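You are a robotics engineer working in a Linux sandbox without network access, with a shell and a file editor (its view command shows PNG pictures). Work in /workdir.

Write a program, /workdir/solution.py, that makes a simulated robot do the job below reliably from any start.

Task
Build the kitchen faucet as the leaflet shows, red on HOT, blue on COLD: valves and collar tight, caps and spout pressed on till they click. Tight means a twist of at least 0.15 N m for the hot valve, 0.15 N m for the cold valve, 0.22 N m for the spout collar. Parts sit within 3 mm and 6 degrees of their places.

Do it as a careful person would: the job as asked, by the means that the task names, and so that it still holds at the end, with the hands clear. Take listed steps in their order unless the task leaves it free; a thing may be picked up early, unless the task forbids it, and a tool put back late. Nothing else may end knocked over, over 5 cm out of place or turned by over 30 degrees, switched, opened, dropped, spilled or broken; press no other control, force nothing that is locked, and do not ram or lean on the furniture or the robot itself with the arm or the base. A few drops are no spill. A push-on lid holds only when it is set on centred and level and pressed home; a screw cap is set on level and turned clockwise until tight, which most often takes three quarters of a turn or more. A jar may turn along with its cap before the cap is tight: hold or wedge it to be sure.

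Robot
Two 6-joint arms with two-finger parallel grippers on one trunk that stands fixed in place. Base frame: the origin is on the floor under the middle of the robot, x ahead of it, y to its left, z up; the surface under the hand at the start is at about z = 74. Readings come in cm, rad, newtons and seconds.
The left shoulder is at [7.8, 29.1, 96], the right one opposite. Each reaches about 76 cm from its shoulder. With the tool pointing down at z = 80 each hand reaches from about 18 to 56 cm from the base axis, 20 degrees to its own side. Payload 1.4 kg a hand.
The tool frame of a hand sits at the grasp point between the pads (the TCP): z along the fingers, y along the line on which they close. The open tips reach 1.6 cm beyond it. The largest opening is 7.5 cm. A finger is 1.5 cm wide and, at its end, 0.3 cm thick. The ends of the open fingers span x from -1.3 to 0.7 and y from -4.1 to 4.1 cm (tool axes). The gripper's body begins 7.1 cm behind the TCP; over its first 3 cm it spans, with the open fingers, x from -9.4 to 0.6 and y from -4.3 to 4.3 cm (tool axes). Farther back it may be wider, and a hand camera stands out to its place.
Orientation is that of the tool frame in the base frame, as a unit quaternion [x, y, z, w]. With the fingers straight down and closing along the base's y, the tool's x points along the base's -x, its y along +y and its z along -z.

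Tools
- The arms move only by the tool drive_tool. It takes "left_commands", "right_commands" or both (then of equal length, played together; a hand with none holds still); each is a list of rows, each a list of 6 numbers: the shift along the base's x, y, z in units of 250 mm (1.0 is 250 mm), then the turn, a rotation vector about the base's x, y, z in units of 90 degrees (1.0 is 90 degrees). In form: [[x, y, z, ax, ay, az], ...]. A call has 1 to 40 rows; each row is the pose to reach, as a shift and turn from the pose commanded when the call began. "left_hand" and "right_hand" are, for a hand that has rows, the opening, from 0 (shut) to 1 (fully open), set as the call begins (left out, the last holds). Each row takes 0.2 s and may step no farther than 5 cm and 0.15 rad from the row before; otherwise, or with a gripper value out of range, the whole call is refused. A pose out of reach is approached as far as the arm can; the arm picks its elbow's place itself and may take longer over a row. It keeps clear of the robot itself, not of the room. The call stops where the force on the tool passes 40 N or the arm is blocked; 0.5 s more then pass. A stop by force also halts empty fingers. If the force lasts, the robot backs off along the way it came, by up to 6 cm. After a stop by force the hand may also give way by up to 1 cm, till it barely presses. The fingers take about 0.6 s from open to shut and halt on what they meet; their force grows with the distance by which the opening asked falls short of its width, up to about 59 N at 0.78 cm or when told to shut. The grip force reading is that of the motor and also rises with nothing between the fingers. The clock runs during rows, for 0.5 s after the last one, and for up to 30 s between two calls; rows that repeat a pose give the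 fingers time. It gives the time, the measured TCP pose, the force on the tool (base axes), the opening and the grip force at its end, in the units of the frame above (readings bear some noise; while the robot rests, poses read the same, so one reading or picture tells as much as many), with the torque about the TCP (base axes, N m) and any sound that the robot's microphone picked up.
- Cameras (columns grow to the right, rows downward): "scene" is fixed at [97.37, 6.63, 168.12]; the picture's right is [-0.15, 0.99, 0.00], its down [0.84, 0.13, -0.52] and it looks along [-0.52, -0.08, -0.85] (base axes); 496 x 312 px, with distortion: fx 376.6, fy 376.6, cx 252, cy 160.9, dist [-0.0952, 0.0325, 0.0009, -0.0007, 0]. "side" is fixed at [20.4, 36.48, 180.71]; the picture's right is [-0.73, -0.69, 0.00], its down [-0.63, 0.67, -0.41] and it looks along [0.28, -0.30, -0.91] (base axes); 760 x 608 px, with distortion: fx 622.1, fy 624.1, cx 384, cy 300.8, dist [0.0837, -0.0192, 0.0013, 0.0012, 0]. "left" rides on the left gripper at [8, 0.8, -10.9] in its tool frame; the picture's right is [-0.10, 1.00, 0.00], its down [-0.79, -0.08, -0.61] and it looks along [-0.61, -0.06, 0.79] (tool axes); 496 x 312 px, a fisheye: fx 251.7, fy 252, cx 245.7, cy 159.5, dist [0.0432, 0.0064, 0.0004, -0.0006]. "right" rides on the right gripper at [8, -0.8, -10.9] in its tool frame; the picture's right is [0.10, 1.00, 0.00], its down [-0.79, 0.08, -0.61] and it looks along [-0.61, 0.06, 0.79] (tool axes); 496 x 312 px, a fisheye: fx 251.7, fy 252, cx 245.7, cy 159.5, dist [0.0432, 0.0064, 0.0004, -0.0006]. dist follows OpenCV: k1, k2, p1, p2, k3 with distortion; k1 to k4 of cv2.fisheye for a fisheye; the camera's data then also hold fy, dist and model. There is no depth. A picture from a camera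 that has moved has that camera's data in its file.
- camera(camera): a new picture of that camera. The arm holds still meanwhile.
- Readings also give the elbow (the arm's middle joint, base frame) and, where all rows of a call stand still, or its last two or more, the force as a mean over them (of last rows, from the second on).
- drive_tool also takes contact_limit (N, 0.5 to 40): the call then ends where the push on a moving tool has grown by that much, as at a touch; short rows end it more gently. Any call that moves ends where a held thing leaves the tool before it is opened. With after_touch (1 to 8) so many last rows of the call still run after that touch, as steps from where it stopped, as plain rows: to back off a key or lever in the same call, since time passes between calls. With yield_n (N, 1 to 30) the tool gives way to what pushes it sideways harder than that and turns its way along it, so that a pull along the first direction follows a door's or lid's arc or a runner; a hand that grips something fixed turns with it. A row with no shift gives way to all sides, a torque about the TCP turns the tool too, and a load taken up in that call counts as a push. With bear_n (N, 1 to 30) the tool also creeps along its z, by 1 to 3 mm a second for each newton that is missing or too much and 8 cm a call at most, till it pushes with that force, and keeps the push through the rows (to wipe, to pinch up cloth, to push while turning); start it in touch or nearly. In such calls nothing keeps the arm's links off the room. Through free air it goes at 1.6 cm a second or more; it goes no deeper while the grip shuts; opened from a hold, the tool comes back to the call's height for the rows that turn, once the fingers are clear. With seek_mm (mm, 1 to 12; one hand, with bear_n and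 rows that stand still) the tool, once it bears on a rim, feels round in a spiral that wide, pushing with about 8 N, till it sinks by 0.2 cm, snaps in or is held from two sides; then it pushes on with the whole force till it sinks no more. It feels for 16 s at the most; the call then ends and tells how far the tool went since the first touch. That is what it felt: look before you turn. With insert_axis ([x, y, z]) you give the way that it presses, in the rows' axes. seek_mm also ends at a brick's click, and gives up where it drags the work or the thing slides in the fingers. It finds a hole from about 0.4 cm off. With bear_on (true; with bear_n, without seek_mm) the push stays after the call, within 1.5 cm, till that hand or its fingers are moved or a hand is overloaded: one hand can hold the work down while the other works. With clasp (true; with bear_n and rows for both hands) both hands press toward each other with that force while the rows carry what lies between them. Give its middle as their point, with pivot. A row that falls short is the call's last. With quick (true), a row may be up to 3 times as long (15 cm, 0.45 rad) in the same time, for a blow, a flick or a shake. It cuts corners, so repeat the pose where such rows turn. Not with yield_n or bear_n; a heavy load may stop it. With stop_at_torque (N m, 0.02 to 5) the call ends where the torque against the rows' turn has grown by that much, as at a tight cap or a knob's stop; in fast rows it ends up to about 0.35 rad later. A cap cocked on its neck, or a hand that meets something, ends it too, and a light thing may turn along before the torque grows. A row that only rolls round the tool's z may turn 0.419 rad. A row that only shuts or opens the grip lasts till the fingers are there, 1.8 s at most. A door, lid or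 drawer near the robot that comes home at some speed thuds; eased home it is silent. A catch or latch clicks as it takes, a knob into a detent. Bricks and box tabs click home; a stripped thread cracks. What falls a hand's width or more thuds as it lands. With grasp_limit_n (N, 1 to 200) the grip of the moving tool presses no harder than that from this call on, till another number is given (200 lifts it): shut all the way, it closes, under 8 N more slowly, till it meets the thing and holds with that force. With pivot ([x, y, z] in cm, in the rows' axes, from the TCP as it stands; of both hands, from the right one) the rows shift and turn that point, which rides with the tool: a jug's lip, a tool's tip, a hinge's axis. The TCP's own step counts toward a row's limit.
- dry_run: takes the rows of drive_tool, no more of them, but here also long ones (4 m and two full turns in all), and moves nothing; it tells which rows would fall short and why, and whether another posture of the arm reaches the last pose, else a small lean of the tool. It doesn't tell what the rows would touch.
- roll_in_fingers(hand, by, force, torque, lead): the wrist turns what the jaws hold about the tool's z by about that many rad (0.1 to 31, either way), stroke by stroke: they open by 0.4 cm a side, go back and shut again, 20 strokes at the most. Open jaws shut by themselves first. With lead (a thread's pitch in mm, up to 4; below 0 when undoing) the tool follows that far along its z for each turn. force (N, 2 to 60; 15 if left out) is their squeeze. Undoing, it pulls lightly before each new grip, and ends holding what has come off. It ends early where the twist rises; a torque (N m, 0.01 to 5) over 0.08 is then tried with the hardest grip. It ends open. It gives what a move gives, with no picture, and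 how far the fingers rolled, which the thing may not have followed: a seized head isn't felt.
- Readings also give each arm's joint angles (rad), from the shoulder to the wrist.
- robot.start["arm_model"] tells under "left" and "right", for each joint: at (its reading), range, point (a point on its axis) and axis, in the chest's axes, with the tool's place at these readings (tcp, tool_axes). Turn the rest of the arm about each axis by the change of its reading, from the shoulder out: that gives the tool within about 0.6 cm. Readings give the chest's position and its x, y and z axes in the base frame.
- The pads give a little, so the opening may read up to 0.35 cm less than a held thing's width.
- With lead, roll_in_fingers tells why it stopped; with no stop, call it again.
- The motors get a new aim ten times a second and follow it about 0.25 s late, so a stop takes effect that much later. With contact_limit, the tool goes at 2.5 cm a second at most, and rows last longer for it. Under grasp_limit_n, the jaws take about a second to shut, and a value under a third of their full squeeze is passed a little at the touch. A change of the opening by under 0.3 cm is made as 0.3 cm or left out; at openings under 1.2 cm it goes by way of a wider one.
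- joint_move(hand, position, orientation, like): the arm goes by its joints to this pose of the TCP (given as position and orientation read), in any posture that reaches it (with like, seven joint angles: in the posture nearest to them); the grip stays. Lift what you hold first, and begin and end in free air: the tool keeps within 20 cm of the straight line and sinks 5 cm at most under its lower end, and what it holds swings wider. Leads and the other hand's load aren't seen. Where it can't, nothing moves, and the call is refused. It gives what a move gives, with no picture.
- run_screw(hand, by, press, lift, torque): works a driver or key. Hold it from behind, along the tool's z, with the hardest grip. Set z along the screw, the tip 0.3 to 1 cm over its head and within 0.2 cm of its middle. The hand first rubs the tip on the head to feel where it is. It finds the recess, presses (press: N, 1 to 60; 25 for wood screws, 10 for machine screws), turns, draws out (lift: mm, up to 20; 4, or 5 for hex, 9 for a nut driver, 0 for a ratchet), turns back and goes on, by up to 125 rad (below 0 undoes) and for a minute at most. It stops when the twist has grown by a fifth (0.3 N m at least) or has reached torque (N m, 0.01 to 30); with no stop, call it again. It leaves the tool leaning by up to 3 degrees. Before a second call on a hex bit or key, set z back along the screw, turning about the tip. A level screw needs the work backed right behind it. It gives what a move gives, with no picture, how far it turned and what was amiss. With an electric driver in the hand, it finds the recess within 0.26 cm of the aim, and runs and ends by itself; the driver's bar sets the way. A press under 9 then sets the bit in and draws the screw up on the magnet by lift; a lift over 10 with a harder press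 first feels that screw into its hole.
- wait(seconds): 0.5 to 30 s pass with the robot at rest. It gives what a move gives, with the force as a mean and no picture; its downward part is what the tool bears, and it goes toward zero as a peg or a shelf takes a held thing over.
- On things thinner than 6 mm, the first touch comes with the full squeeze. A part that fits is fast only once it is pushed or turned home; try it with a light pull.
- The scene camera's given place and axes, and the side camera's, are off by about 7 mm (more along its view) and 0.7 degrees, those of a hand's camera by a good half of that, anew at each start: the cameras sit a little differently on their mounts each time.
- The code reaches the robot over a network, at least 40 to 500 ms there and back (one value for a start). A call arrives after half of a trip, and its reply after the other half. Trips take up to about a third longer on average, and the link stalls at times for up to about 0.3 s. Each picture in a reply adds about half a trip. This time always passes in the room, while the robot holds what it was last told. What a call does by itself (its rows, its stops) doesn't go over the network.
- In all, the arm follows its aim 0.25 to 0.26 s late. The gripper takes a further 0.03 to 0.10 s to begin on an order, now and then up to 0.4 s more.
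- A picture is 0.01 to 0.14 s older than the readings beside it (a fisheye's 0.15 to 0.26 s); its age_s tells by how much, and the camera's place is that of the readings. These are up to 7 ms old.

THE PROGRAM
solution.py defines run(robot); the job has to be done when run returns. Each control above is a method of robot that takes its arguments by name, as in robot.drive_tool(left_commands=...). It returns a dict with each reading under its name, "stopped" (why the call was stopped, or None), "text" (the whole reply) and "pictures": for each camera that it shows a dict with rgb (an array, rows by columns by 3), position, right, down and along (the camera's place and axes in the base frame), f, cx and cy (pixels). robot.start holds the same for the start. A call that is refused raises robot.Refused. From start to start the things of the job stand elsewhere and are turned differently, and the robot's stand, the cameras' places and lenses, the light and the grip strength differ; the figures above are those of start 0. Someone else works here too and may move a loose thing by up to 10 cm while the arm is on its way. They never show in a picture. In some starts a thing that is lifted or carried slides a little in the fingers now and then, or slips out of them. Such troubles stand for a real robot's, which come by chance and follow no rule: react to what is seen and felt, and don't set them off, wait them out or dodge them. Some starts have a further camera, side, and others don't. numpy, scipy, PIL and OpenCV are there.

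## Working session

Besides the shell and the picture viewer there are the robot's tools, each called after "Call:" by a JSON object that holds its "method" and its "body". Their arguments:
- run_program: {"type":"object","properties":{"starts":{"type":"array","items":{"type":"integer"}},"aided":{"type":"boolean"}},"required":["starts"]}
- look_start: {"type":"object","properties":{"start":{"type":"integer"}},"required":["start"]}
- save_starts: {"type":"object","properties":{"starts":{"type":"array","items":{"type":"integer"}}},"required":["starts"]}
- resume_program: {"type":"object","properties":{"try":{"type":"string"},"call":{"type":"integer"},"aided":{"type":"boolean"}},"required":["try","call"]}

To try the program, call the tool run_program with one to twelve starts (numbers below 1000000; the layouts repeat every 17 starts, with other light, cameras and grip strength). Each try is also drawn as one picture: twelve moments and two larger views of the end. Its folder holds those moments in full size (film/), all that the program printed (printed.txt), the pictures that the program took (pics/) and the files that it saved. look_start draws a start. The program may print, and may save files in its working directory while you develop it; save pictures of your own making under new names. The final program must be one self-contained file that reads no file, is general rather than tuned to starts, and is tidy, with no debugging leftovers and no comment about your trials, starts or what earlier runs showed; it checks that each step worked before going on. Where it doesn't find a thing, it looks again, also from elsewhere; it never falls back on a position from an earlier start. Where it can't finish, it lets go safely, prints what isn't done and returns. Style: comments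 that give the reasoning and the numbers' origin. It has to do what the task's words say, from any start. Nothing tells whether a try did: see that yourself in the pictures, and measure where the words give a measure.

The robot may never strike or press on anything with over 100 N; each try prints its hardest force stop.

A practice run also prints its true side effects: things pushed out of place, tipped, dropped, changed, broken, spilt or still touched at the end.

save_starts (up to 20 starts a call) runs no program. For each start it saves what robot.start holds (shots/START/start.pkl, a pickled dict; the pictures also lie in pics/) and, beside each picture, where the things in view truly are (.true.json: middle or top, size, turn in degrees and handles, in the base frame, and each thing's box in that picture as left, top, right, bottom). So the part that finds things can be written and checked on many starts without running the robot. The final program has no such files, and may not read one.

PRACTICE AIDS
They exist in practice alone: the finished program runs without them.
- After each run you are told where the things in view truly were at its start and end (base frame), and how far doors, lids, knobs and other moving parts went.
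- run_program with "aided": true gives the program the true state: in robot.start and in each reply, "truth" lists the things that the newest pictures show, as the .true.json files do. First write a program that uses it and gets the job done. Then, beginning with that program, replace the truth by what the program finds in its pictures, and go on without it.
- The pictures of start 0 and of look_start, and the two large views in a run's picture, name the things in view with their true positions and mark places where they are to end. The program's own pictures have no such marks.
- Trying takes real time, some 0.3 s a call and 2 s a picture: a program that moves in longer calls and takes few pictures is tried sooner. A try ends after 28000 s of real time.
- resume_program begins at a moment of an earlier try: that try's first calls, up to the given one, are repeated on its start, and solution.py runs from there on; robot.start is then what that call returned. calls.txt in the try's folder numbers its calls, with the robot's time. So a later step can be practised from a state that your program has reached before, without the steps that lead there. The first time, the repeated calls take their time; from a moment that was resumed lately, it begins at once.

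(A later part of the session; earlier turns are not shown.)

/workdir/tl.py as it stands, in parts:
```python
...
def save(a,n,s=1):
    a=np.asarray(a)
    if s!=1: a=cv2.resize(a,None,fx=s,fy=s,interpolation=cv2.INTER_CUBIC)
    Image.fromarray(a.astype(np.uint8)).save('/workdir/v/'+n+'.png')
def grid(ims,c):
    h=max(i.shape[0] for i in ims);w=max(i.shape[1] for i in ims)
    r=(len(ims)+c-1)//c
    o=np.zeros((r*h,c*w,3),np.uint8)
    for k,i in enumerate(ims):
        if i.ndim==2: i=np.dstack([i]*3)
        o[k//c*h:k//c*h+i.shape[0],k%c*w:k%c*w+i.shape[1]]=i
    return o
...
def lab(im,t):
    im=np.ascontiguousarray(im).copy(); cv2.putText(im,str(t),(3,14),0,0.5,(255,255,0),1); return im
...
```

Call:
{"method": "run_program", "body": {"starts": [135,136,137,138,139,140,141,142,143,144,145,146]}}

```text
start 135: the program ran to its end; ended at 2700 s after 1495 calls; force stops 0; side effects: none; picture: runs/042_start135/film.png
truly, at the start (base frame, cm): jumper washer middle [63.0, 21.3, 75.4], turned 58.0 degrees; valve shroud middle [39.8, 21.9, 76.6], turned -68.0 degrees; cross handle middle [41.3, -6.4, 74.8], turned 2.0 degrees; jumper washer middle [43.5, 29.5, 75.4], turned 111.0 degrees; valve shroud middle [41.1, 37.3, 76.6], turned 41.0 degrees; cross handle middle [33.6, -15.6, 74.8], turned -58.0 degrees; spout seal middle [32.7, -2.6, 74.2], turned -7.0 degrees; hot valve middle [54.5, 45.5, 75.3], turned 36.0 degrees; hot index cap middle [67.2, -10.7, 74.8], turned 96.0 degrees; cold valve middle [29.0, 20.0, 75.3], turned -94.0 degrees; cold index cap middle [39.1, 1.7, 74.8], turned 163.0 degrees; spout collar middle [39.6, 14.5, 75.7], turned -124.0 degrees; swan neck spout middle [56.9, -29.4, 83.5], turned -72.0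 degrees; valve board middle [56.5, 34.0, 75.2], turned -90.0 degrees; spout board middle [55.2, -26.8, 75.6], turned -72.0 degrees
truly, at the end (base frame, cm): jumper washer middle [53.5, -5.2, 80.2], turned 43.0 degrees; valve shroud middle [53.4, -5.2, 81.0], turned -45.0 degrees; cross handle middle [53.5, 15.1, 84.4], turned 92.0 degrees; jumper washer middle [53.5, 15.1, 80.2], turned 95.0 degrees; valve shroud middle [53.5, 15.1, 81.0], turned 9.0 degrees; cross handle middle [53.5, -5.2, 84.4], turned -83.0 degrees; spout seal middle [53.5, 5.0, 78.6], turned 15.0 degrees; hot valve middle [53.5, 15.1, 82.8], turned 160.0 degrees; hot index cap middle [53.5, 15.1, 86.0], turned 101.0 degrees; cold valve middle [53.5, -5.2, 82.8], turned 150.0 degrees; cold index cap middle [53.5, -5.2, 86.0], turned 147.0 degrees; spout collar middle [53.5, 5.0, 81.3], turned 138.0 degrees; swan neck spout middle [51.8, 5.2, 80.6], turned -91.0 degrees; valve board middle [56.5, 34.0, 75.2], turned -90.0 degrees
truly, parts that move: tea box lid turns from 0 (shut) to 150 (open) degrees: -0 at the start, -0 to -0 on the way, -0 at the end
Setback: the hot cap doesn't sit well
Setback: the spout doesn't sit well
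Giving up: no spout was found
Not done: spout

start 136: the program ran to its end; ended at 1898 s after 1330 calls; force stops 0; side effects: none; picture: runs/042_start136/film.png
truly, at the start (base frame, cm): jumper washer middle [47.2, 17.1, 75.4], turned 38.0 degrees; valve shroud middle [60.0, 43.0, 76.6], turned -166.0 degrees; cross handle middle [33.1, -19.2, 74.8], turned -92.0 degrees; jumper washer middle [49.6, 31.9, 75.4], turned 157.0 degrees; valve shroud middle [33.9, 35.2, 76.6], turned 42.0 degrees; cross handle middle [63.7, 2.5, 74.8], turned -162.0 degrees; spout seal middle [54.6, -19.0, 74.2], turned -76.0 degrees; hot valve middle [69.2, 14.2, 75.3], turned 27.0 degrees; hot index cap middle [58.4, -18.9, 74.8], turned 150.0 degrees; cold valve middle [29.1, 17.0, 75.3], turned 100.0 degrees; cold index cap middle [32.6, -4.6, 74.8], turned 77.0 degrees; spout collar middle [40.0, 24.6, 75.7], turned -15.0 degrees; swan neck spout middle [60.7, -36.0, 83.5], turned -78.0 degrees; valve board middle [56.5, 29.0, 75.2], turned -90.0 degrees; spout board middle [59.2, -33.2, 75.6], turned -78.0 degrees
truly, at the end (base frame, cm): jumper washer middle [53.5, -10.2, 80.2], turned 9.0 degrees; valve shroud middle [53.5, 10.2, 81.0], turned 164.0 degrees; cross handle middle [53.5, -10.2, 84.4], turned 178.0 degrees; jumper washer middle [53.4, 10.2, 80.2], turned 127.0 degrees; valve shroud middle [53.5, -10.1, 81.0], turned -2.0 degrees; cross handle middle [53.5, 10.2, 84.4], turned -178.0 degrees; spout seal middle [53.5, -0.1, 78.6], turned -38.0 degrees; hot valve middle [53.5, 10.1, 82.8], turned -45.0 degrees; hot index cap middle [53.5, 10.1, 86.0], turned -180.0 degrees; cold index cap middle [53.5, -10.2, 86.0], turned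 61.0 degrees; spout collar middle [53.5, 0.0, 81.3], turned 151.0 degrees; swan neck spout middle [48.0, -0.1, 90.1], turned -89.0 degrees; valve board middle [56.5, 29.0, 75.2], turned -90.0 degrees; spout board middle [59.0, -33.2, 75.6], turned -78.0 degrees
truly, parts that move: tea box lid turns from 0 (shut) to 150 (open) degrees: -0 at the start, -0 to -0 on the way, -0 at the end
Setback: the shroud isn't where it was
The faucet is built.

start 137: the program ran to its end; ended at 1763 s after 1208 calls; force stops 0; side effects: none; picture: runs/042_start137/film.png
truly, at the start (base frame, cm): jumper washer middle [34.0, 16.5, 75.4], turned -165.0 degrees; valve shroud middle [40.5, 27.2, 76.6], turned -21.0 degrees; cross handle middle [37.8, -12.5, 74.8], turned -20.0 degrees; jumper washer middle [68.9, 29.7, 75.4], turned -19.0 degrees; valve shroud middle [37.7, 40.7, 76.6], turned 148.0 degrees; cross handle middle [28.1, 0.1, 74.8], turned -65.0 degrees; spout seal middle [52.1, -17.0, 74.2], turned 128.0 degrees; hot valve middle [39.9, -1.2, 75.3], turned -71.0 degrees; hot index cap middle [35.3, 8.7, 74.8], turned -102.0 degrees; cold valve middle [32.4, 23.8, 75.3], turned 109.0 degrees; cold index cap middle [41.8, 18.1, 74.8], turned 132.0 degrees; spout collar middle [27.0, -11.0, 75.7], turned 59.0 degrees; swan neck spout middle [44.0, -35.0, 83.5], turned -87.0 degrees; spout board middle [43.0, -32.0, 75.6], turned -87.0 degrees; valve board middle [51.5, 29.0, 75.2], turned -90.0 degrees
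truly, at the end (base frame, cm): jumper washer middle [48.5, -10.1, 80.2], turned 170.0 degrees; valve shroud middle [48.4, -10.2, 81.0], turned -62.0 degrees; cross handle middle [48.5, -10.2, 84.4], turned -92.0 degrees; jumper washer middle [48.4, 10.2, 80.2], turned -47.0 degrees; valve shroud middle [48.5, 10.1, 81.0], turned 105.0 degrees; cross handle middle [48.5, 10.2, 84.4], turned 0.0 degrees; spout seal middle [48.5, 0.0, 78.6], turned -146.0 degrees; hot valve middle [48.5, 10.2, 82.8], turned 135.0 degrees; hot index cap middle [48.5, 10.2, 86.0], turned -99.0 degrees; cold valve middle [48.5, -10.2, 82.8], turned 135.0 degrees; cold index cap middle [48.5, -10.2, 86.0], turned 119.0 degrees; spout collar middle [48.5, 0.0, 81.3], turned 167.0 degrees; swan neck spout middle [43.0, 0.0, 90.1], turned -90.0 degrees; spout board middle [42.9, -32.0, 75.6], turned -87.0 degrees; valve board middle [51.5, 29.0, 75.2], turned -90.0 degrees
The faucet is built.

start 138: the program ran to its end; ended at 1767 s after 1152 calls; force stops 0; side effects: none; picture: runs/042_start138/film.png
truly, at the start (base frame, cm): jumper washer middle [32.2, 22.0, 75.4], turned -146.0 degrees; valve shroud middle [26.3, 26.6, 76.6], turned -107.0 degrees; cross handle middle [28.0, -5.8, 74.8], turned -90.0 degrees; jumper washer middle [50.6, 3.6, 75.4], turned -127.0 degrees; valve shroud middle [20.5, -4.6, 76.6], turned -111.0 degrees; cross handle middle [26.3, -17.6, 74.8], turned 41.0 degrees; spout seal middle [48.7, -22.4, 74.2], turned 147.0 degrees; hot valve middle [18.4, 14.5, 75.3], turned -132.0 degrees; hot index cap middle [28.4, 2.9, 74.8], turned -91.0 degrees; cold valve middle [47.8, 12.0, 75.3], turned -61.0 degrees; cold index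 cap middle [21.4, 2.5, 74.8], turned 34.0 degrees; spout collar middle [24.7, -28.2, 75.7], turned -165.0 degrees; swan neck spout middle [41.6, -39.0, 83.5], turned -95.0 degrees; spout board middle [41.0, -36.0, 75.6], turned -95.0 degrees; valve board middle [41.5, 24.0, 75.2], turned -90.0 degrees; faucet leaflet middle [65.6, 2.7, 87.3], turned -88.0 degrees
truly, at the end (base frame, cm): jumper washer middle [38.5, 5.2, 80.2], turned -159.0 degrees; valve shroud middle [38.5, 5.1, 81.0], turned -77.0 degrees; cross handle middle [38.5, 5.1, 84.4], turned -1.0 degrees; jumper washer middle [38.5, -15.2, 80.2], turned -122.0 degrees; valve shroud middle [38.5, -15.2, 81.0], turned -51.0 degrees; cross handle middle [38.5, -15.2, 84.4], turned 90.0 degrees; spout seal middle [38.5, -5.0, 78.6], turned 166.0 degrees; hot valve middle [38.5, 5.2, 82.8], turned -105.0 degrees; hot index cap middle [38.5, 5.2, 86.0], turned -75.0 degrees; cold index cap middle [38.5, -15.2, 86.0], turned -71.0 degrees; spout collar middle [38.5, -5.0, 81.3], turned 120.0 degrees; swan neck spout middle [33.0, -5.1, 90.1], turned -89.0 degrees; spout board middle [40.9, -35.9, 75.6], turned -95.0 degrees; valve board middle [41.5, 24.0, 75.2], turned -90.0 degrees
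The faucet is built.

start 139: the program ran to its end; ended at 1922 s after 1219 calls; force stops 0; side effects: none; picture: runs/042_start139/film.png
truly, at the start (base frame, cm): jumper washer middle [31.3, 25.9, 75.4], turned 54.0 degrees; valve shroud middle [55.0, 32.6, 76.6], turned 117.0 degrees; cross handle middle [24.3, -9.7, 74.8], turned -111.0 degrees; jumper washer middle [30.1, 1.4, 75.4], turned 74.0 degrees; valve shroud middle [34.6, 12.1, 76.6], turned 67.0 degrees; cross handle middle [21.6, 1.7, 74.8], turned 96.0 degrees; spout seal middle [38.1, -37.6, 74.2], turned 96.0 degrees; hot valve middle [23.2, 32.3, 75.3], turned -88.0 degrees; hot index cap middle [52.9, 2.0, 74.8], turned -111.0 degrees; cold valve middle [18.9, 23.2, 75.3], turned -172.0 degrees; cold index cap middle [55.4, -3.6, 74.8], turned 75.0 degrees; spout collar middle [24.8, 11.1, 75.7], turned -111.0 degrees; swan neck spout middle [50.4, -33.5, 83.5], turned -69.0 degrees; spout board middle [48.5, -31.0, 75.6], turned -69.0 degrees; valve board middle [46.5, 24.0, 75.2], turned -90.0 degrees
truly, at the end (base frame, cm): jumper washer middle [43.5, 5.1, 80.2], turned 58.0 degrees; valve shroud middle [43.5, 5.1, 81.0], turned 85.0 degrees; cross handle middle [43.5, -15.2, 84.4], turned -91.0 degrees; jumper washer middle [43.5, -15.1, 80.2], turned 33.0 degrees; valve shroud middle [43.4, -15.1, 81.0], turned 22.0 degrees; cross handle middle [43.5, 5.1, 84.4], turned 4.0 degrees; spout seal middle [43.5, -5.0, 78.6], turned -169.0 degrees; hot valve middle [43.5, 5.2, 82.8], turned 152.0 degrees; hot index cap middle [43.5, 5.2, 86.0], turned -96.0 degrees; cold valve middle [43.5, -15.2, 82.8], turned -17.0 degrees; cold index cap middle [43.5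, -15.2, 86.0], turned 75.0 degrees; spout collar middle [43.5, -5.0, 81.3], turned 153.0 degrees; swan neck spout middle [38.0, -5.1, 90.1], turned -89.0 degrees; valve board middle [46.5, 24.0, 75.2], turned -90.0 degrees; spout board middle [48.5, -31.0, 75.6], turned -69.0 degrees
The faucet is built.

start 140: the program ran to its end; ended at 1838 s after 1120 calls; force stops 0; side effects: none; picture: runs/042_start140/film.png
truly, at the start (base frame, cm): jumper washer middle [42.2, 32.3, 75.4], turned -42.0 degrees; valve shroud middle [20.2, 29.6, 76.6], turned -154.0 degrees; cross handle middle [30.8, -10.5, 74.8], turned 91.0 degrees; jumper washer middle [29.0, 23.8, 75.4], turned 175.0 degrees; valve shroud middle [33.4, 0.0, 76.6], turned -96.0 degrees; cross handle middle [28.7, 13.7, 74.8], turned 176.0 degrees; spout seal middle [25.0, -2.7, 74.2], turned -153.0 degrees; hot valve middle [61.9, 40.0, 75.3], turned 169.0 degrees; hot index cap middle [56.9, 5.2, 74.8], turned -58.0 degrees; cold valve middle [58.5, 11.2, 75.3], turned -167.0 degrees; cold index cap middle [20.2, 7.6, 74.8], turned -137.0 degrees; spout collar middle [55.1, 20.5, 75.7], turned -83.0 degrees; swan neck spout middle [39.9, -31.2, 83.5], turned -75.0 degrees; spout board middle [38.3, -28.5, 75.6], turned -75.0 degrees; valve board middle [53.6, 34.4, 75.2], turned -105.0 degrees
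truly, at the end (base frame, cm): valve shroud middle [43.5, 15.1, 81.0], turned -94.0 degrees; cross handle middle [43.5, -5.2, 84.4], turned 0.0 degrees; jumper washer middle [43.5, -5.2, 80.2], turned -169.0 degrees; valve shroud middle [43.5, -5.2, 81.0], turned -108.0 degrees; cross handle middle [43.5, 15.1, 84.4], turned -88.0 degrees; spout seal middle [43.5, 5.0, 78.6], turned -142.0 degrees; hot valve middle [43.5, 15.2, 82.8], turned 77.0 degrees; hot index cap middle [43.5, 15.1, 86.0], turned -73.0 degrees; cold valve middle [43.5, -5.2, 82.8], turned 59.0 degrees; cold index cap middle [43.5, -5.2, 86.0], turned 135.0 degrees; spout collar middle [43.5, 5.0, 81.3], turned 121.0 degrees; swan neck spout middle [38.0, 4.8, 90.1], turned -88.0 degrees; spout board middle [38.0, -28.5, 75.6], turned -75.0 degrees; valve board middle [53.6, 34.4, 75.2], turned -105.0 degrees
The faucet is built.

start 141: the program ran to its end; ended at 2525 s after 1487 calls; force stops 0; side effects: none; picture: runs/042_start141/film.png
truly, at the start (base frame, cm): jumper washer middle [44.8, 12.0, 75.4], turned 30.0 degrees; valve shroud middle [34.8, 10.8, 76.6], turned -51.0 degrees; cross handle middle [40.2, -16.6, 74.8], turned -163.0 degrees; jumper washer middle [47.6, 30.0, 75.4], turned -95.0 degrees; valve shroud middle [40.4, 24.1, 76.6], turned 156.0 degrees; cross handle middle [44.6, -27.6, 74.8], turned 50.0 degrees; spout seal middle [63.6, -29.9, 75.2], turned -98.0 degrees; hot valve middle [61.5, 32.2, 75.3], turned 141.0 degrees; hot index cap middle [37.0, -34.8, 74.8], turned 173.0 degrees; cold valve middle [29.5, 29.7, 75.3], turned -44.0 degrees; cold index cap middle [61.2, -17.9, 74.8], turned -141.0 degrees; spout collar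 middle [39.6, -4.1, 75.7], turned -118.0 degrees; swan neck spout middle [67.7, -36.5, 83.5], turned -54.0 degrees; valve board middle [56.5, 24.2, 75.2], turned -83.0 degrees
truly, at the end (base frame, cm): jumper washer middle [53.5, -15.2, 80.2], turned 1.0 degrees; valve shroud middle [53.5, 5.2, 81.0], turned -50.0 degrees; cross handle middle [53.5, 5.1, 84.4], turned -178.0 degrees; jumper washer middle [53.5, 5.2, 80.2], turned -127.0 degrees; valve shroud middle [53.5, -15.1, 81.0], turned 90.0 degrees; cross handle middle [53.5, -15.2, 84.4], turned 91.0 degrees; spout seal middle [53.5, -5.0, 78.6], turned -80.0 degrees; hot valve middle [53.5, 5.1, 82.8], turned 148.0 degrees; hot index cap middle [53.5, 5.1, 86.0], turned -126.0 degrees; cold valve middle [53.5, -15.2, 82.8], turned 125.0 degrees; cold index cap middle [53.5, -15.2, 86.0], turned -141.0 degrees; spout collar middle [53.5, -5.0, 81.3], turned -63.0 degrees; swan neck spout middle [48.0, -5.0, 90.1], turned -90.0 degrees; valve board middle [56.5, 24.2, 75.2], turned -83.0 degrees
truly, parts that move: tea box lid turns from 0 (shut) to 150 (open) degrees: -0 at the start, -0 to -0 on the way, -0 at the end
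Setback: the fingers met something on their way to the handle
The faucet is built.

start 142: the program ran to its end; ended at 1862 s after 1180 calls; force stops 0; side effects: none; picture: runs/042_start142/film.png
truly, at the start (base frame, cm): jumper washer middle [57.0, 44.5, 75.4], turned 66.0 degrees; valve shroud middle [35.1, 39.2, 76.6], turned 4.0 degrees; cross handle middle [36.5, 7.5, 74.8], turned -141.0 degrees; jumper washer middle [42.5, 17.6, 75.4], turned 160.0 degrees; valve shroud middle [46.4, -4.2, 76.6], turned -47.0 degrees; cross handle middle [33.3, -5.7, 74.8], turned 163.0 degrees; spout seal middle [28.7, -19.2, 74.8], turned 45.0 degrees; hot valve middle [64.9, 36.6, 75.3], turned -123.0 degrees; hot index cap middle [43.1, 44.1, 74.8], turned 73.0 degrees; cold valve middle [51.7, 25.9, 75.4], turned -115.0 degrees; cold index cap middle [41.4, 32.8, 74.8], turned 35.0 degrees; spout collar middle [34.5, 27.1, 75.7], turned -7.0 degrees; swan neck spout middle [40.9, -26.7, 83.5], turned -89.0 degrees; spout board middle [40.0, -23.7, 75.6], turned -89.0 degrees; valve board middle [54.8, 33.2, 75.2], turned -96.0 degrees
truly, at the end (base frame, cm): jumper washer middle [53.4, 15.1, 80.2], turned 36.0 degrees; valve shroud middle [53.5, 15.2, 81.0], turned -28.0 degrees; cross handle middle [53.5, 15.2, 84.4], turned -88.0 degrees; jumper washer middle [53.5, -5.2, 80.2], turned 143.0 degrees; valve shroud middle [53.5, -5.2, 81.0], turned -17.0 degrees; cross handle middle [53.5, -5.2, 84.4], turned 92.0 degrees; spout seal middle [53.5, 5.0, 78.6], turned 69.0 degrees; hot valve middle [53.5, 15.1, 82.8], turned -150.0 degrees; hot index cap middle [53.5, 15.1, 86.0], turned 43.0 degrees; cold valve middle [53.5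, -5.2, 82.8], turned 165.0 degrees; cold index cap middle [53.5, -5.2, 86.0], turned 2.0 degrees; spout collar middle [53.5, 5.0, 81.3], turned 153.0 degrees; swan neck spout middle [48.0, 5.0, 90.1], turned -90.0 degrees; spout board middle [39.6, -23.7, 75.6], turned -90.0 degrees; valve board middle [54.8, 33.2, 75.2], turned -96.0 degrees
Setback: the hot valve doesn't show where it should
The faucet is built.

start 143: the program ran to its end; ended at 1241 s after 840 calls; force stops 1, the hardest at 40 N; side effects: mixer shroud is still touched; mixer valve cold is still touched; picture: runs/042_start143/film.png
truly, at the start (base frame, cm): jumper washer middle [33.4, 24.8, 75.4], turned 8.0 degrees; valve shroud middle [22.2, 10.2, 76.6], turned 2.0 degrees; cross handle middle [51.5, -15.0, 74.8], turned -171.0 degrees; jumper washer middle [31.8, 14.6, 75.4], turned -60.0 degrees; valve shroud middle [32.8, 36.4, 76.6], turned 98.0 degrees; cross handle middle [31.6, -36.7, 74.8], turned 120.0 degrees; spout seal middle [25.3, -23.2, 74.2], turned 2.0 degrees; hot valve middle [39.6, 13.6, 75.3], turned -172.0 degrees; hot index cap middle [19.8, -29.2, 74.8], turned -9.0 degrees; cold valve middle [24.5, 33.4, 75.3], turned 115.0 degrees; cold index cap middle [33.6, 7.2, 74.8], turned -135.0 degrees; spout collar middle [33.0, -2.5, 75.7], turned 41.0 degrees; swan neck spout middle [51.5, -39.1, 83.5], turned -90.0 degrees; valve board middle [46.5, 24.0, 75.2], turned -90.0 degrees; spout board middle [50.7, -36.1, 75.6], turned -90.0 degrees
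truly, at the end (base frame, cm): jumper washer middle [43.5, 5.2, 80.2], turned -7.0 degrees; valve shroud middle [40.4, -13.9, 85.6], turned 19.0 degrees; cross handle middle [26.0, 2.3, 74.8], turned -89.0 degrees; jumper washer middle [43.5, -15.2, 80.2], turned -107.0 degrees; valve shroud middle [43.6, 5.1, 81.0], turned 67.0 degrees; cross handle middle [31.6, -36.7, 74.8], turned 120.0 degrees; spout seal middle [25.3, -23.2, 74.2], turned 2.0 degrees; hot valve middle [43.5, 5.2, 82.8], turned -105.0 degrees; hot index cap middle [19.8, -29.2, 74.8], turned -9.0 degrees; cold valve middle [43.5, -15.2, 82.8], turned 135.0 degrees; cold index cap middle [33.6, 7.2, 74.8], turned -135.0 degrees; spout collar middle [33.0, -2.5, 75.7], turned 41.0 degrees; swan neck spout middle [51.5, -39.1, 83.5], turned -90.0 degrees; spout board middle [50.7, -36.1, 75.6], turned -90.0 degrees; valve board middle [46.5, 24.0, 75.2], turned -90.0 degrees; faucet leaflet middle [70.2, 10.1, 87.3], turned -101.0 degrees
Setback: stopped in row 3 (left hand): the held thing left the tool; the commanded pose is now the measured one
Setback: stopped in row 2 (right hand): the force on the tool passed its limit at 40 N (the readings are from after the stop); the commanded pose is now the measured one
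Setback: a pose was out of reach
Setback: a pose was out of reach
Setback: a pose was out of reach
Setback: a pose was out of reach
Setback: a pose was out of reach
Setback: a pose was out of reach
Giving up: it went wrong too often
Not done: cold shroud, hot handle, cold handle, hot cap, cold cap, seal, collar, spout

start 144: the program ran to its end; ended at 2469 s after 1188 calls; force stops 0; side effects: none; picture: runs/042_start144/film.png
truly, at the start (base frame, cm): jumper washer middle [18.7, 13.6, 75.4], turned -109.0 degrees; valve shroud middle [24.7, 47.0, 76.6], turned 26.0 degrees; cross handle middle [25.3, -31.0, 74.8], turned -173.0 degrees; jumper washer middle [23.4, 30.3, 75.4], turned -149.0 degrees; valve shroud middle [25.1, 18.7, 76.6], turned 65.0 degrees; cross handle middle [21.3, -9.8, 74.8], turned -75.0 degrees; spout seal middle [25.7, -7.0, 74.2], turned -61.0 degrees; hot valve middle [49.5, 36.1, 75.3], turned -97.0 degrees; hot index cap middle [24.4, 1.5, 74.8], turned 110.0 degrees; cold valve middle [42.0, 44.6, 75.3], turned 12.0 degrees; cold index cap middle [21.1, 39.2, 74.8], turned -131.0 degrees; spout collar middle [30.3, 8.2, 75.7], turned -168.0 degrees; swan neck spout middle [47.4, -27.2, 83.5], turned -91.0 degrees; valve board middle [41.5, 34.0, 75.2], turned -90.0 degrees; faucet leaflet middle [65.2, 18.0, 87.3], turned -93.0 degrees; spout board middle [46.6, -24.2, 75.6], turned -91.0 degrees
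truly, at the end (base frame, cm): jumper washer middle [38.5, -5.2, 80.2], turned -1.0 degrees; valve shroud middle [38.5, 15.2, 81.0], turned 11.0 degrees; cross handle middle [38.5, -5.2, 84.4], turned -93.0 degrees; valve shroud middle [38.5, -5.1, 81.0], turned 110.0 degrees; cross handle middle [38.5, 15.2, 84.4], turned -90.0 degrees; spout seal middle [38.5, 5.0, 78.6], turned -30.0 degrees; hot valve middle [38.5, 15.2, 82.8], turned 134.0 degrees; hot index cap middle [38.5, 15.2, 86.0], turned 157.0 degrees; cold valve middle [38.5, -5.2, 82.8], turned 105.0 degrees; cold index cap middle [38.5, -5.2, 86.0], turned 4.0 degrees; spout collar middle [38.5, 5.0, 81.3], turned 52.0 degrees; swan neck spout middle [33.0, 4.9, 90.1], turned -89.0 degrees; valve board middle [41.5, 34.0, 75.2], turned -90.0 degrees; spout board middle [46.4, -24.1, 75.6], turned -92.0 degrees
Setback: the fingers met something on their way to the handle
Setback: the fingers met something on their way to the handle
The faucet is built.

start 145: the program ran to its end; ended at 2028 s after 1196 calls; force stops 0; side effects: none; picture: runs/042_start145/film.png
truly, at the start (base frame, cm): jumper washer middle [50.8, 26.3, 75.4], turned 63.0 degrees; valve shroud middle [65.5, 29.7, 76.6], turned 126.0 degrees; cross handle middle [45.7, 4.2, 74.8], turned -41.0 degrees; jumper washer middle [35.9, 44.5, 75.4], turned -3.0 degrees; valve shroud middle [36.1, 0.7, 76.6], turned -171.0 degrees; cross handle middle [40.1, -9.1, 74.8], turned 46.0 degrees; spout seal middle [64.6, 0.2, 74.2], turned 58.0 degrees; hot valve middle [51.8, 44.4, 76.3], turned 130.0 degrees; hot index cap middle [30.7, 10.0, 74.8], turned 178.0 degrees; cold valve middle [28.9, 32.4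, 75.3], turned 156.0 degrees; cold index cap middle [67.1, 15.9, 74.8], turned 175.0 degrees; spout collar middle [37.1, 9.8, 75.7], turned -113.0 degrees; swan neck spout middle [52.7, -29.6, 83.5], turned -105.0 degrees; valve board middle [53.9, 38.6, 75.2], turned -110.0 degrees; spout board middle [52.7, -26.5, 75.6], turned -105.0 degrees
truly, at the end (base frame, cm): jumper washer middle [53.5, -5.2, 80.2], turned 31.0 degrees; valve shroud middle [53.4, 15.2, 81.0], turned 112.0 degrees; cross handle middle [53.5, 15.2, 84.4], turned 2.0 degrees; jumper washer middle [53.5, 15.2, 80.2], turned -47.0 degrees; valve shroud middle [53.6, -5.1, 81.0], turned 175.0 degrees; cross handle middle [53.5, -5.1, 84.4], turned -1.0 degrees; spout seal middle [53.5, 5.0, 78.6], turned 108.0 degrees; hot valve middle [53.5, 15.2, 82.8], turned -135.0 degrees; hot index cap middle [53.5, 15.2, 86.0], turned -151.0 degrees; cold valve middle [53.5, -5.2, 82.8], turned -1.0 degrees; cold index cap middle [53.5, -5.2, 86.0], turned 162.0 degrees; spout collar middle [53.5, 5.0, 81.3], turned 148.0 degrees; swan neck spout middle [48.0, 5.1, 90.1], turned -91.0 degrees; valve board middle [53.9, 38.6, 75.2], turned -110.0 degrees; spout board middle [52.3, -26.5, 75.6], turned -106.0 degrees
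The faucet is built.

start 146: the program ran to its end; ended at 1849 s after 1085 calls; force stops 0; side effects: none; picture: runs/042_start146/film.png
truly, at the start (base frame, cm): jumper washer middle [32.0, 41.0, 75.4], turned -57.0 degrees; valve shroud middle [31.6, 26.7, 76.6], turned 129.0 degrees; cross handle middle [25.6, -4.5, 74.8], turned 21.0 degrees; jumper washer middle [39.6, 43.2, 75.4], turned 109.0 degrees; valve shroud middle [38.7, -2.0, 76.6], turned 15.0 degrees; cross handle middle [28.7, -22.4, 74.8], turned -145.0 degrees; spout seal middle [59.3, -13.6, 75.0], turned -171.0 degrees; hot valve middle [46.2, 29.7, 76.3], turned -145.0 degrees; hot index cap middle [59.4, 1.2, 74.8], turned -168.0 degrees; cold valve middle [52.7, 24.6, 75.4], turned -101.0 degrees; cold index cap middle [32.5, 18.1, 74.8], turned -171.0 degrees; spout collar middle [35.2, 9.2, 75.7], turned -156.0 degrees; swan neck spout middle [57.6, -24.9, 83.5], turned -86.0 degrees; valve board middle [50.7, 32.5, 75.2], turned -101.0 degrees; spout board middle [56.6, -22.0, 75.6], turned -86.0 degrees
truly, at the end (base frame, cm): jumper washer middle [48.5, -5.2, 80.2], turned -146.0 degrees; valve shroud middle [48.5, 15.2, 81.0], turned 106.0 degrees; cross handle middle [48.5, 15.2, 84.4], turned 89.0 degrees; jumper washer middle [48.4, 15.1, 80.2], turned 80.0 degrees; valve shroud middle [48.5, -5.1, 81.0], turned 0.0 degrees; cross handle middle [48.5, -5.2, 84.4], turned -88.0 degrees; spout seal middle [48.5, 5.0, 78.6], turned -178.0 degrees; hot index cap middle [48.5, 15.2, 86.0], turned -154.0 degrees; cold valve middle [48.5, -5.2, 82.8], turned 136.0 degrees; cold index cap middle [48.5, -5.2, 86.0], turned 158.0 degrees; spout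 collar middle [48.5, 5.0, 81.3], turned 152.0 degrees; swan neck spout middle [43.0, 5.0, 90.1], turned -91.0 degrees; valve board middle [50.8, 32.5, 75.2], turned -100.0 degrees; spout board middle [56.0, -22.0, 75.6], turned -87.0 degrees
Setback: the shroud doesn't show where it should
The faucet is built.
```

View /workdir/runs/042_start143/film.png

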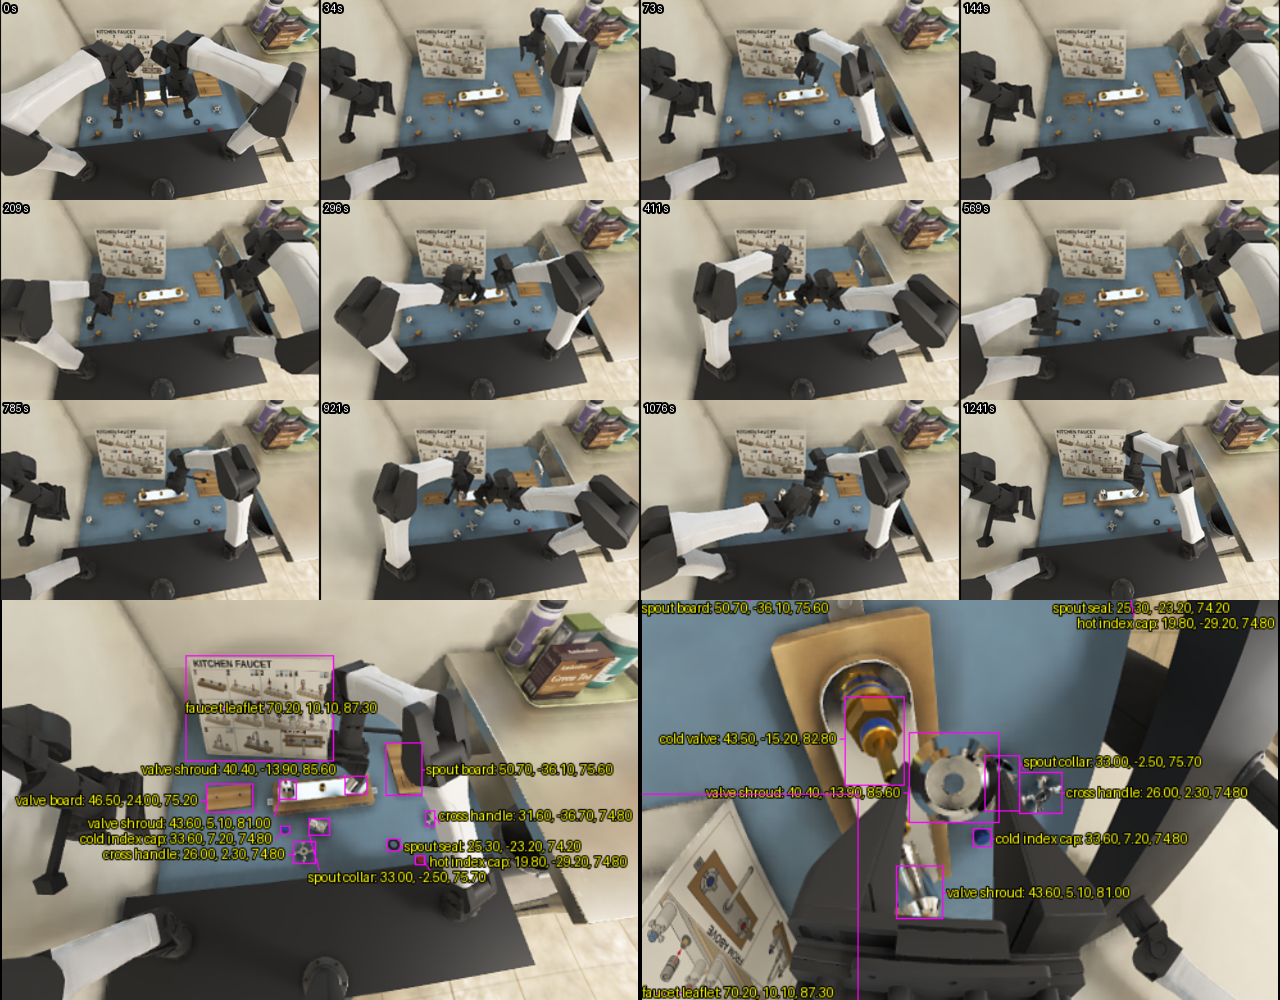

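View /workdir/runs/042_start135/film.png

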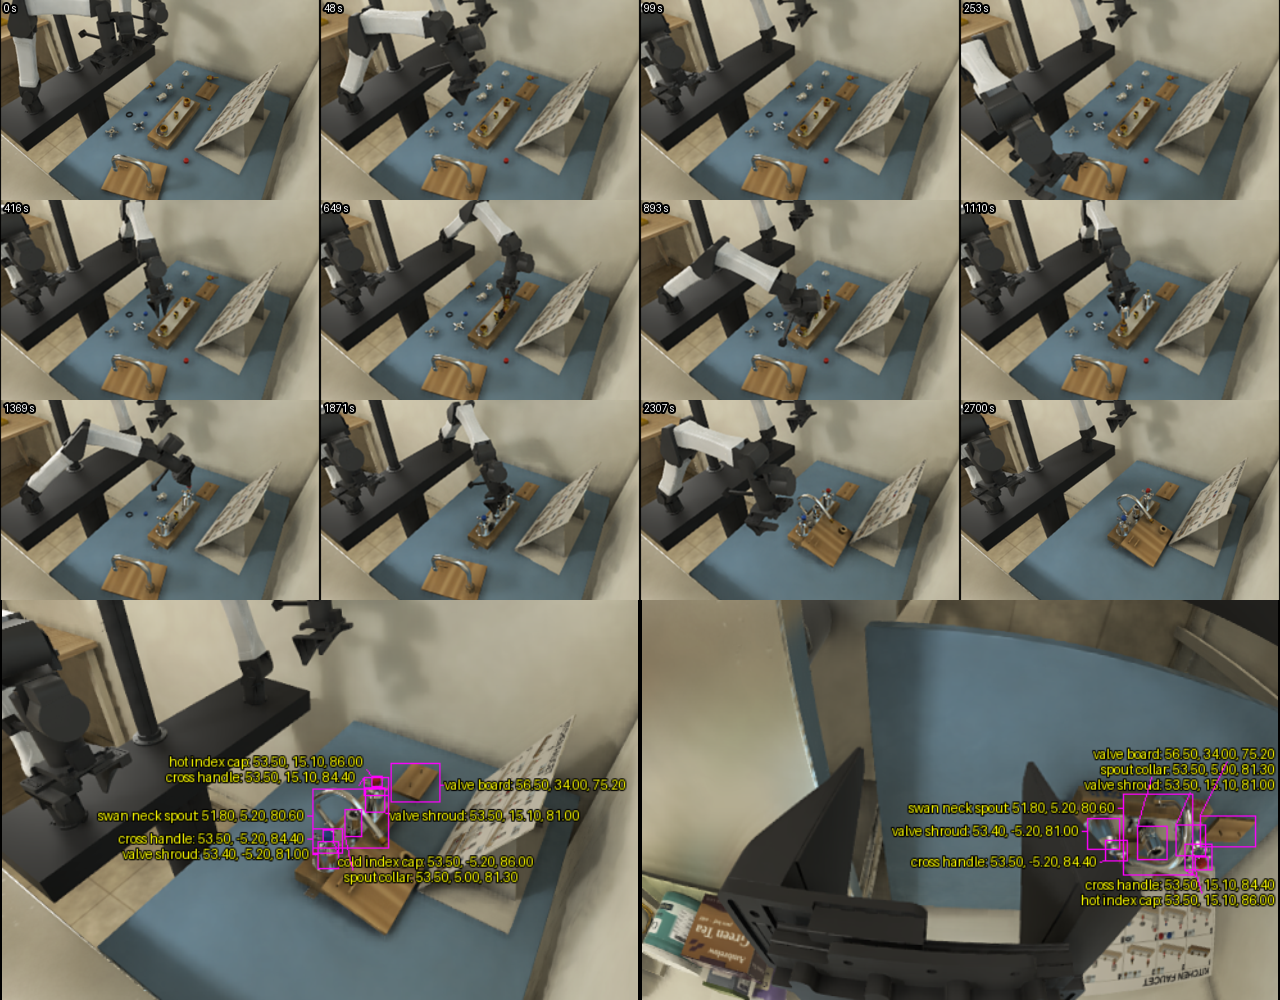

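```bash
cd /workdir; ls runs/042_start143 runs/042_start143/pics | tail -30; grep -n "left the tool\|passed its limit" runs/042_start143/calls.txt | cut -c1-300; tail -75 runs/042_start143/calls.txt | cut -c1-260
```

```text
787_right.json
787_right.png
789_left.json
789_left.png
793_left.json
793_left.png
796_right.json
796_right.png
798_left.json
798_left.png
801_left.json
801_left.png
804_right.json
804_right.png
806_left.json
806_left.png
809_left.json
809_left.png
849_right.json
849_right.png
851_left.json
851_left.png
855_left.json
855_left.png
858_right.json
858_right.png
860_left.json
860_left.png
863_left.json
863_left.png
766 1163.4 s drive_tool
767 1164.4 s drive_tool
768 1165.2 s drive_tool
769 1166.3 s drive_tool
770 1167.2 s drive_tool
771 1167.9 s drive_tool
772 1168.9 s drive_tool
773 1169.9 s drive_tool
774 1170.9 s drive_tool
775 1171.9 s drive_tool
776 1172.9 s drive_tool
777 1173.9 s drive_tool
778 1174.9 s drive_tool
779 1175.9 s drive_tool
780 1176.9 s drive_tool
781 1177.9 s drive_tool
782 1178.9 s drive_tool
783 1179.9 s drive_tool
784 1180.9 s drive_tool
785 1181.9 s drive_tool
786 1182.7 s drive_tool
787 1184.5 s drive_tool
788 1185.7 s drive_tool
789 1186.7 s drive_tool
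790 1187.7 s drive_tool
791 1188.9 s drive_tool
792 1189.7 s drive_tool
793 1190.7 s wait
794 1190.8 s camera
795 1192.0 s wait
796 1192.0 s camera
797 1197.1 s drive_tool
798 1198.2 s wait
799 1198.2 s camera
800 1200.6 s drive_tool
801 1201.7 s wait
802 1201.8 s camera
803 1202.9 s wait
804 1203.0 s camera
805 1206.6 s drive_tool
806 1207.7 s wait
807 1207.8 s camera
808 1209.1 s drive_tool
809 1210.1 s drive_tool
810 1211.1 s drive_tool
811 1212.3 s drive_tool
812 1213.1 s drive_tool
813 1214.3 s drive_tool
814 1215.3 s drive_tool
815 1216.2 s drive_tool
816 1220.5 s drive_tool
817 1221.3 s drive_tool
818 1222.1 s drive_tool
819 1223.0 s drive_tool
820 1223.8 s drive_tool
821 1224.7 s drive_tool
822 1225.5 s drive_tool
823 1226.4 s drive_tool
824 1227.2 s drive_tool
825 1228.1 s drive_tool
826 1228.9 s drive_tool
827 1229.8 s drive_tool
828 1230.6 s drive_tool
829 1231.5 s drive_tool
830 1232.3 s drive_tool
831 1233.1 s drive_tool
832 1233.9 s drive_tool
833 1234.9 s drive_tool
834 1235.8 s drive_tool
835 1236.6 s drive_tool
836 1237.5 s drive_tool
837 1238.3 s drive_tool
838 1239.3 s drive_tool
839 1240.2 s drive_tool
840 1241.0 s drive_tool
```

```bash
cd /workdir; ls runs/042_start143/ runs/042_start143/film; ls runs/042_start143/pics | grep png | tail -22 | tr '\n' ' '; cat runs/042_start143/pics/863_left.json | head -40; python3 - <<E
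from dv import *
from PIL import Image
fs=sorted(glob.glob('runs/042_start143/pics/*.png'),key=lambda f:int(os.path.basename(f).split('_')[0]))[-16:]
save(grid([lab(np.array(Image.open(f).convert('RGB')),os.path.basename(f)) for f in fs],4),'s')
E
```

```text
runs/042_start143/:
calls.txt
film
film.png
pics
printed.txt
solution.py

runs/042_start143/film:
00_0s.png
01_34s.png
02_73s.png
03_144s.png
04_209s.png
05_296s.png
06_411s.png
07_569s.png
08_785s.png
09_921s.png
10_1076s.png
11_1241s.png
709_left.png 712_right.png 714_left.png 717_left.png 779_right.png 781_left.png 784_left.png 787_right.png 789_left.png 793_left.png 796_right.png 798_left.png 801_left.png 804_right.png 806_left.png 809_left.png 849_right.png 851_left.png 855_left.png 858_right.png 860_left.png 863_left.png {"position": [20.18, 4.72, 93.48], "right": [0.6655, 0.7405, 0.0939], "down": [-0.0299, -0.0993, 0.9946], "along": [0.7458, -0.6647, -0.044], "f": 251.7, "cx": 245.7, "cy": 159.5, "fy": 252.0, "dist": [0.0432, 0.0064, 0.0004, -0.0006], "model": "fisheye", "age_s": 0.226}
```

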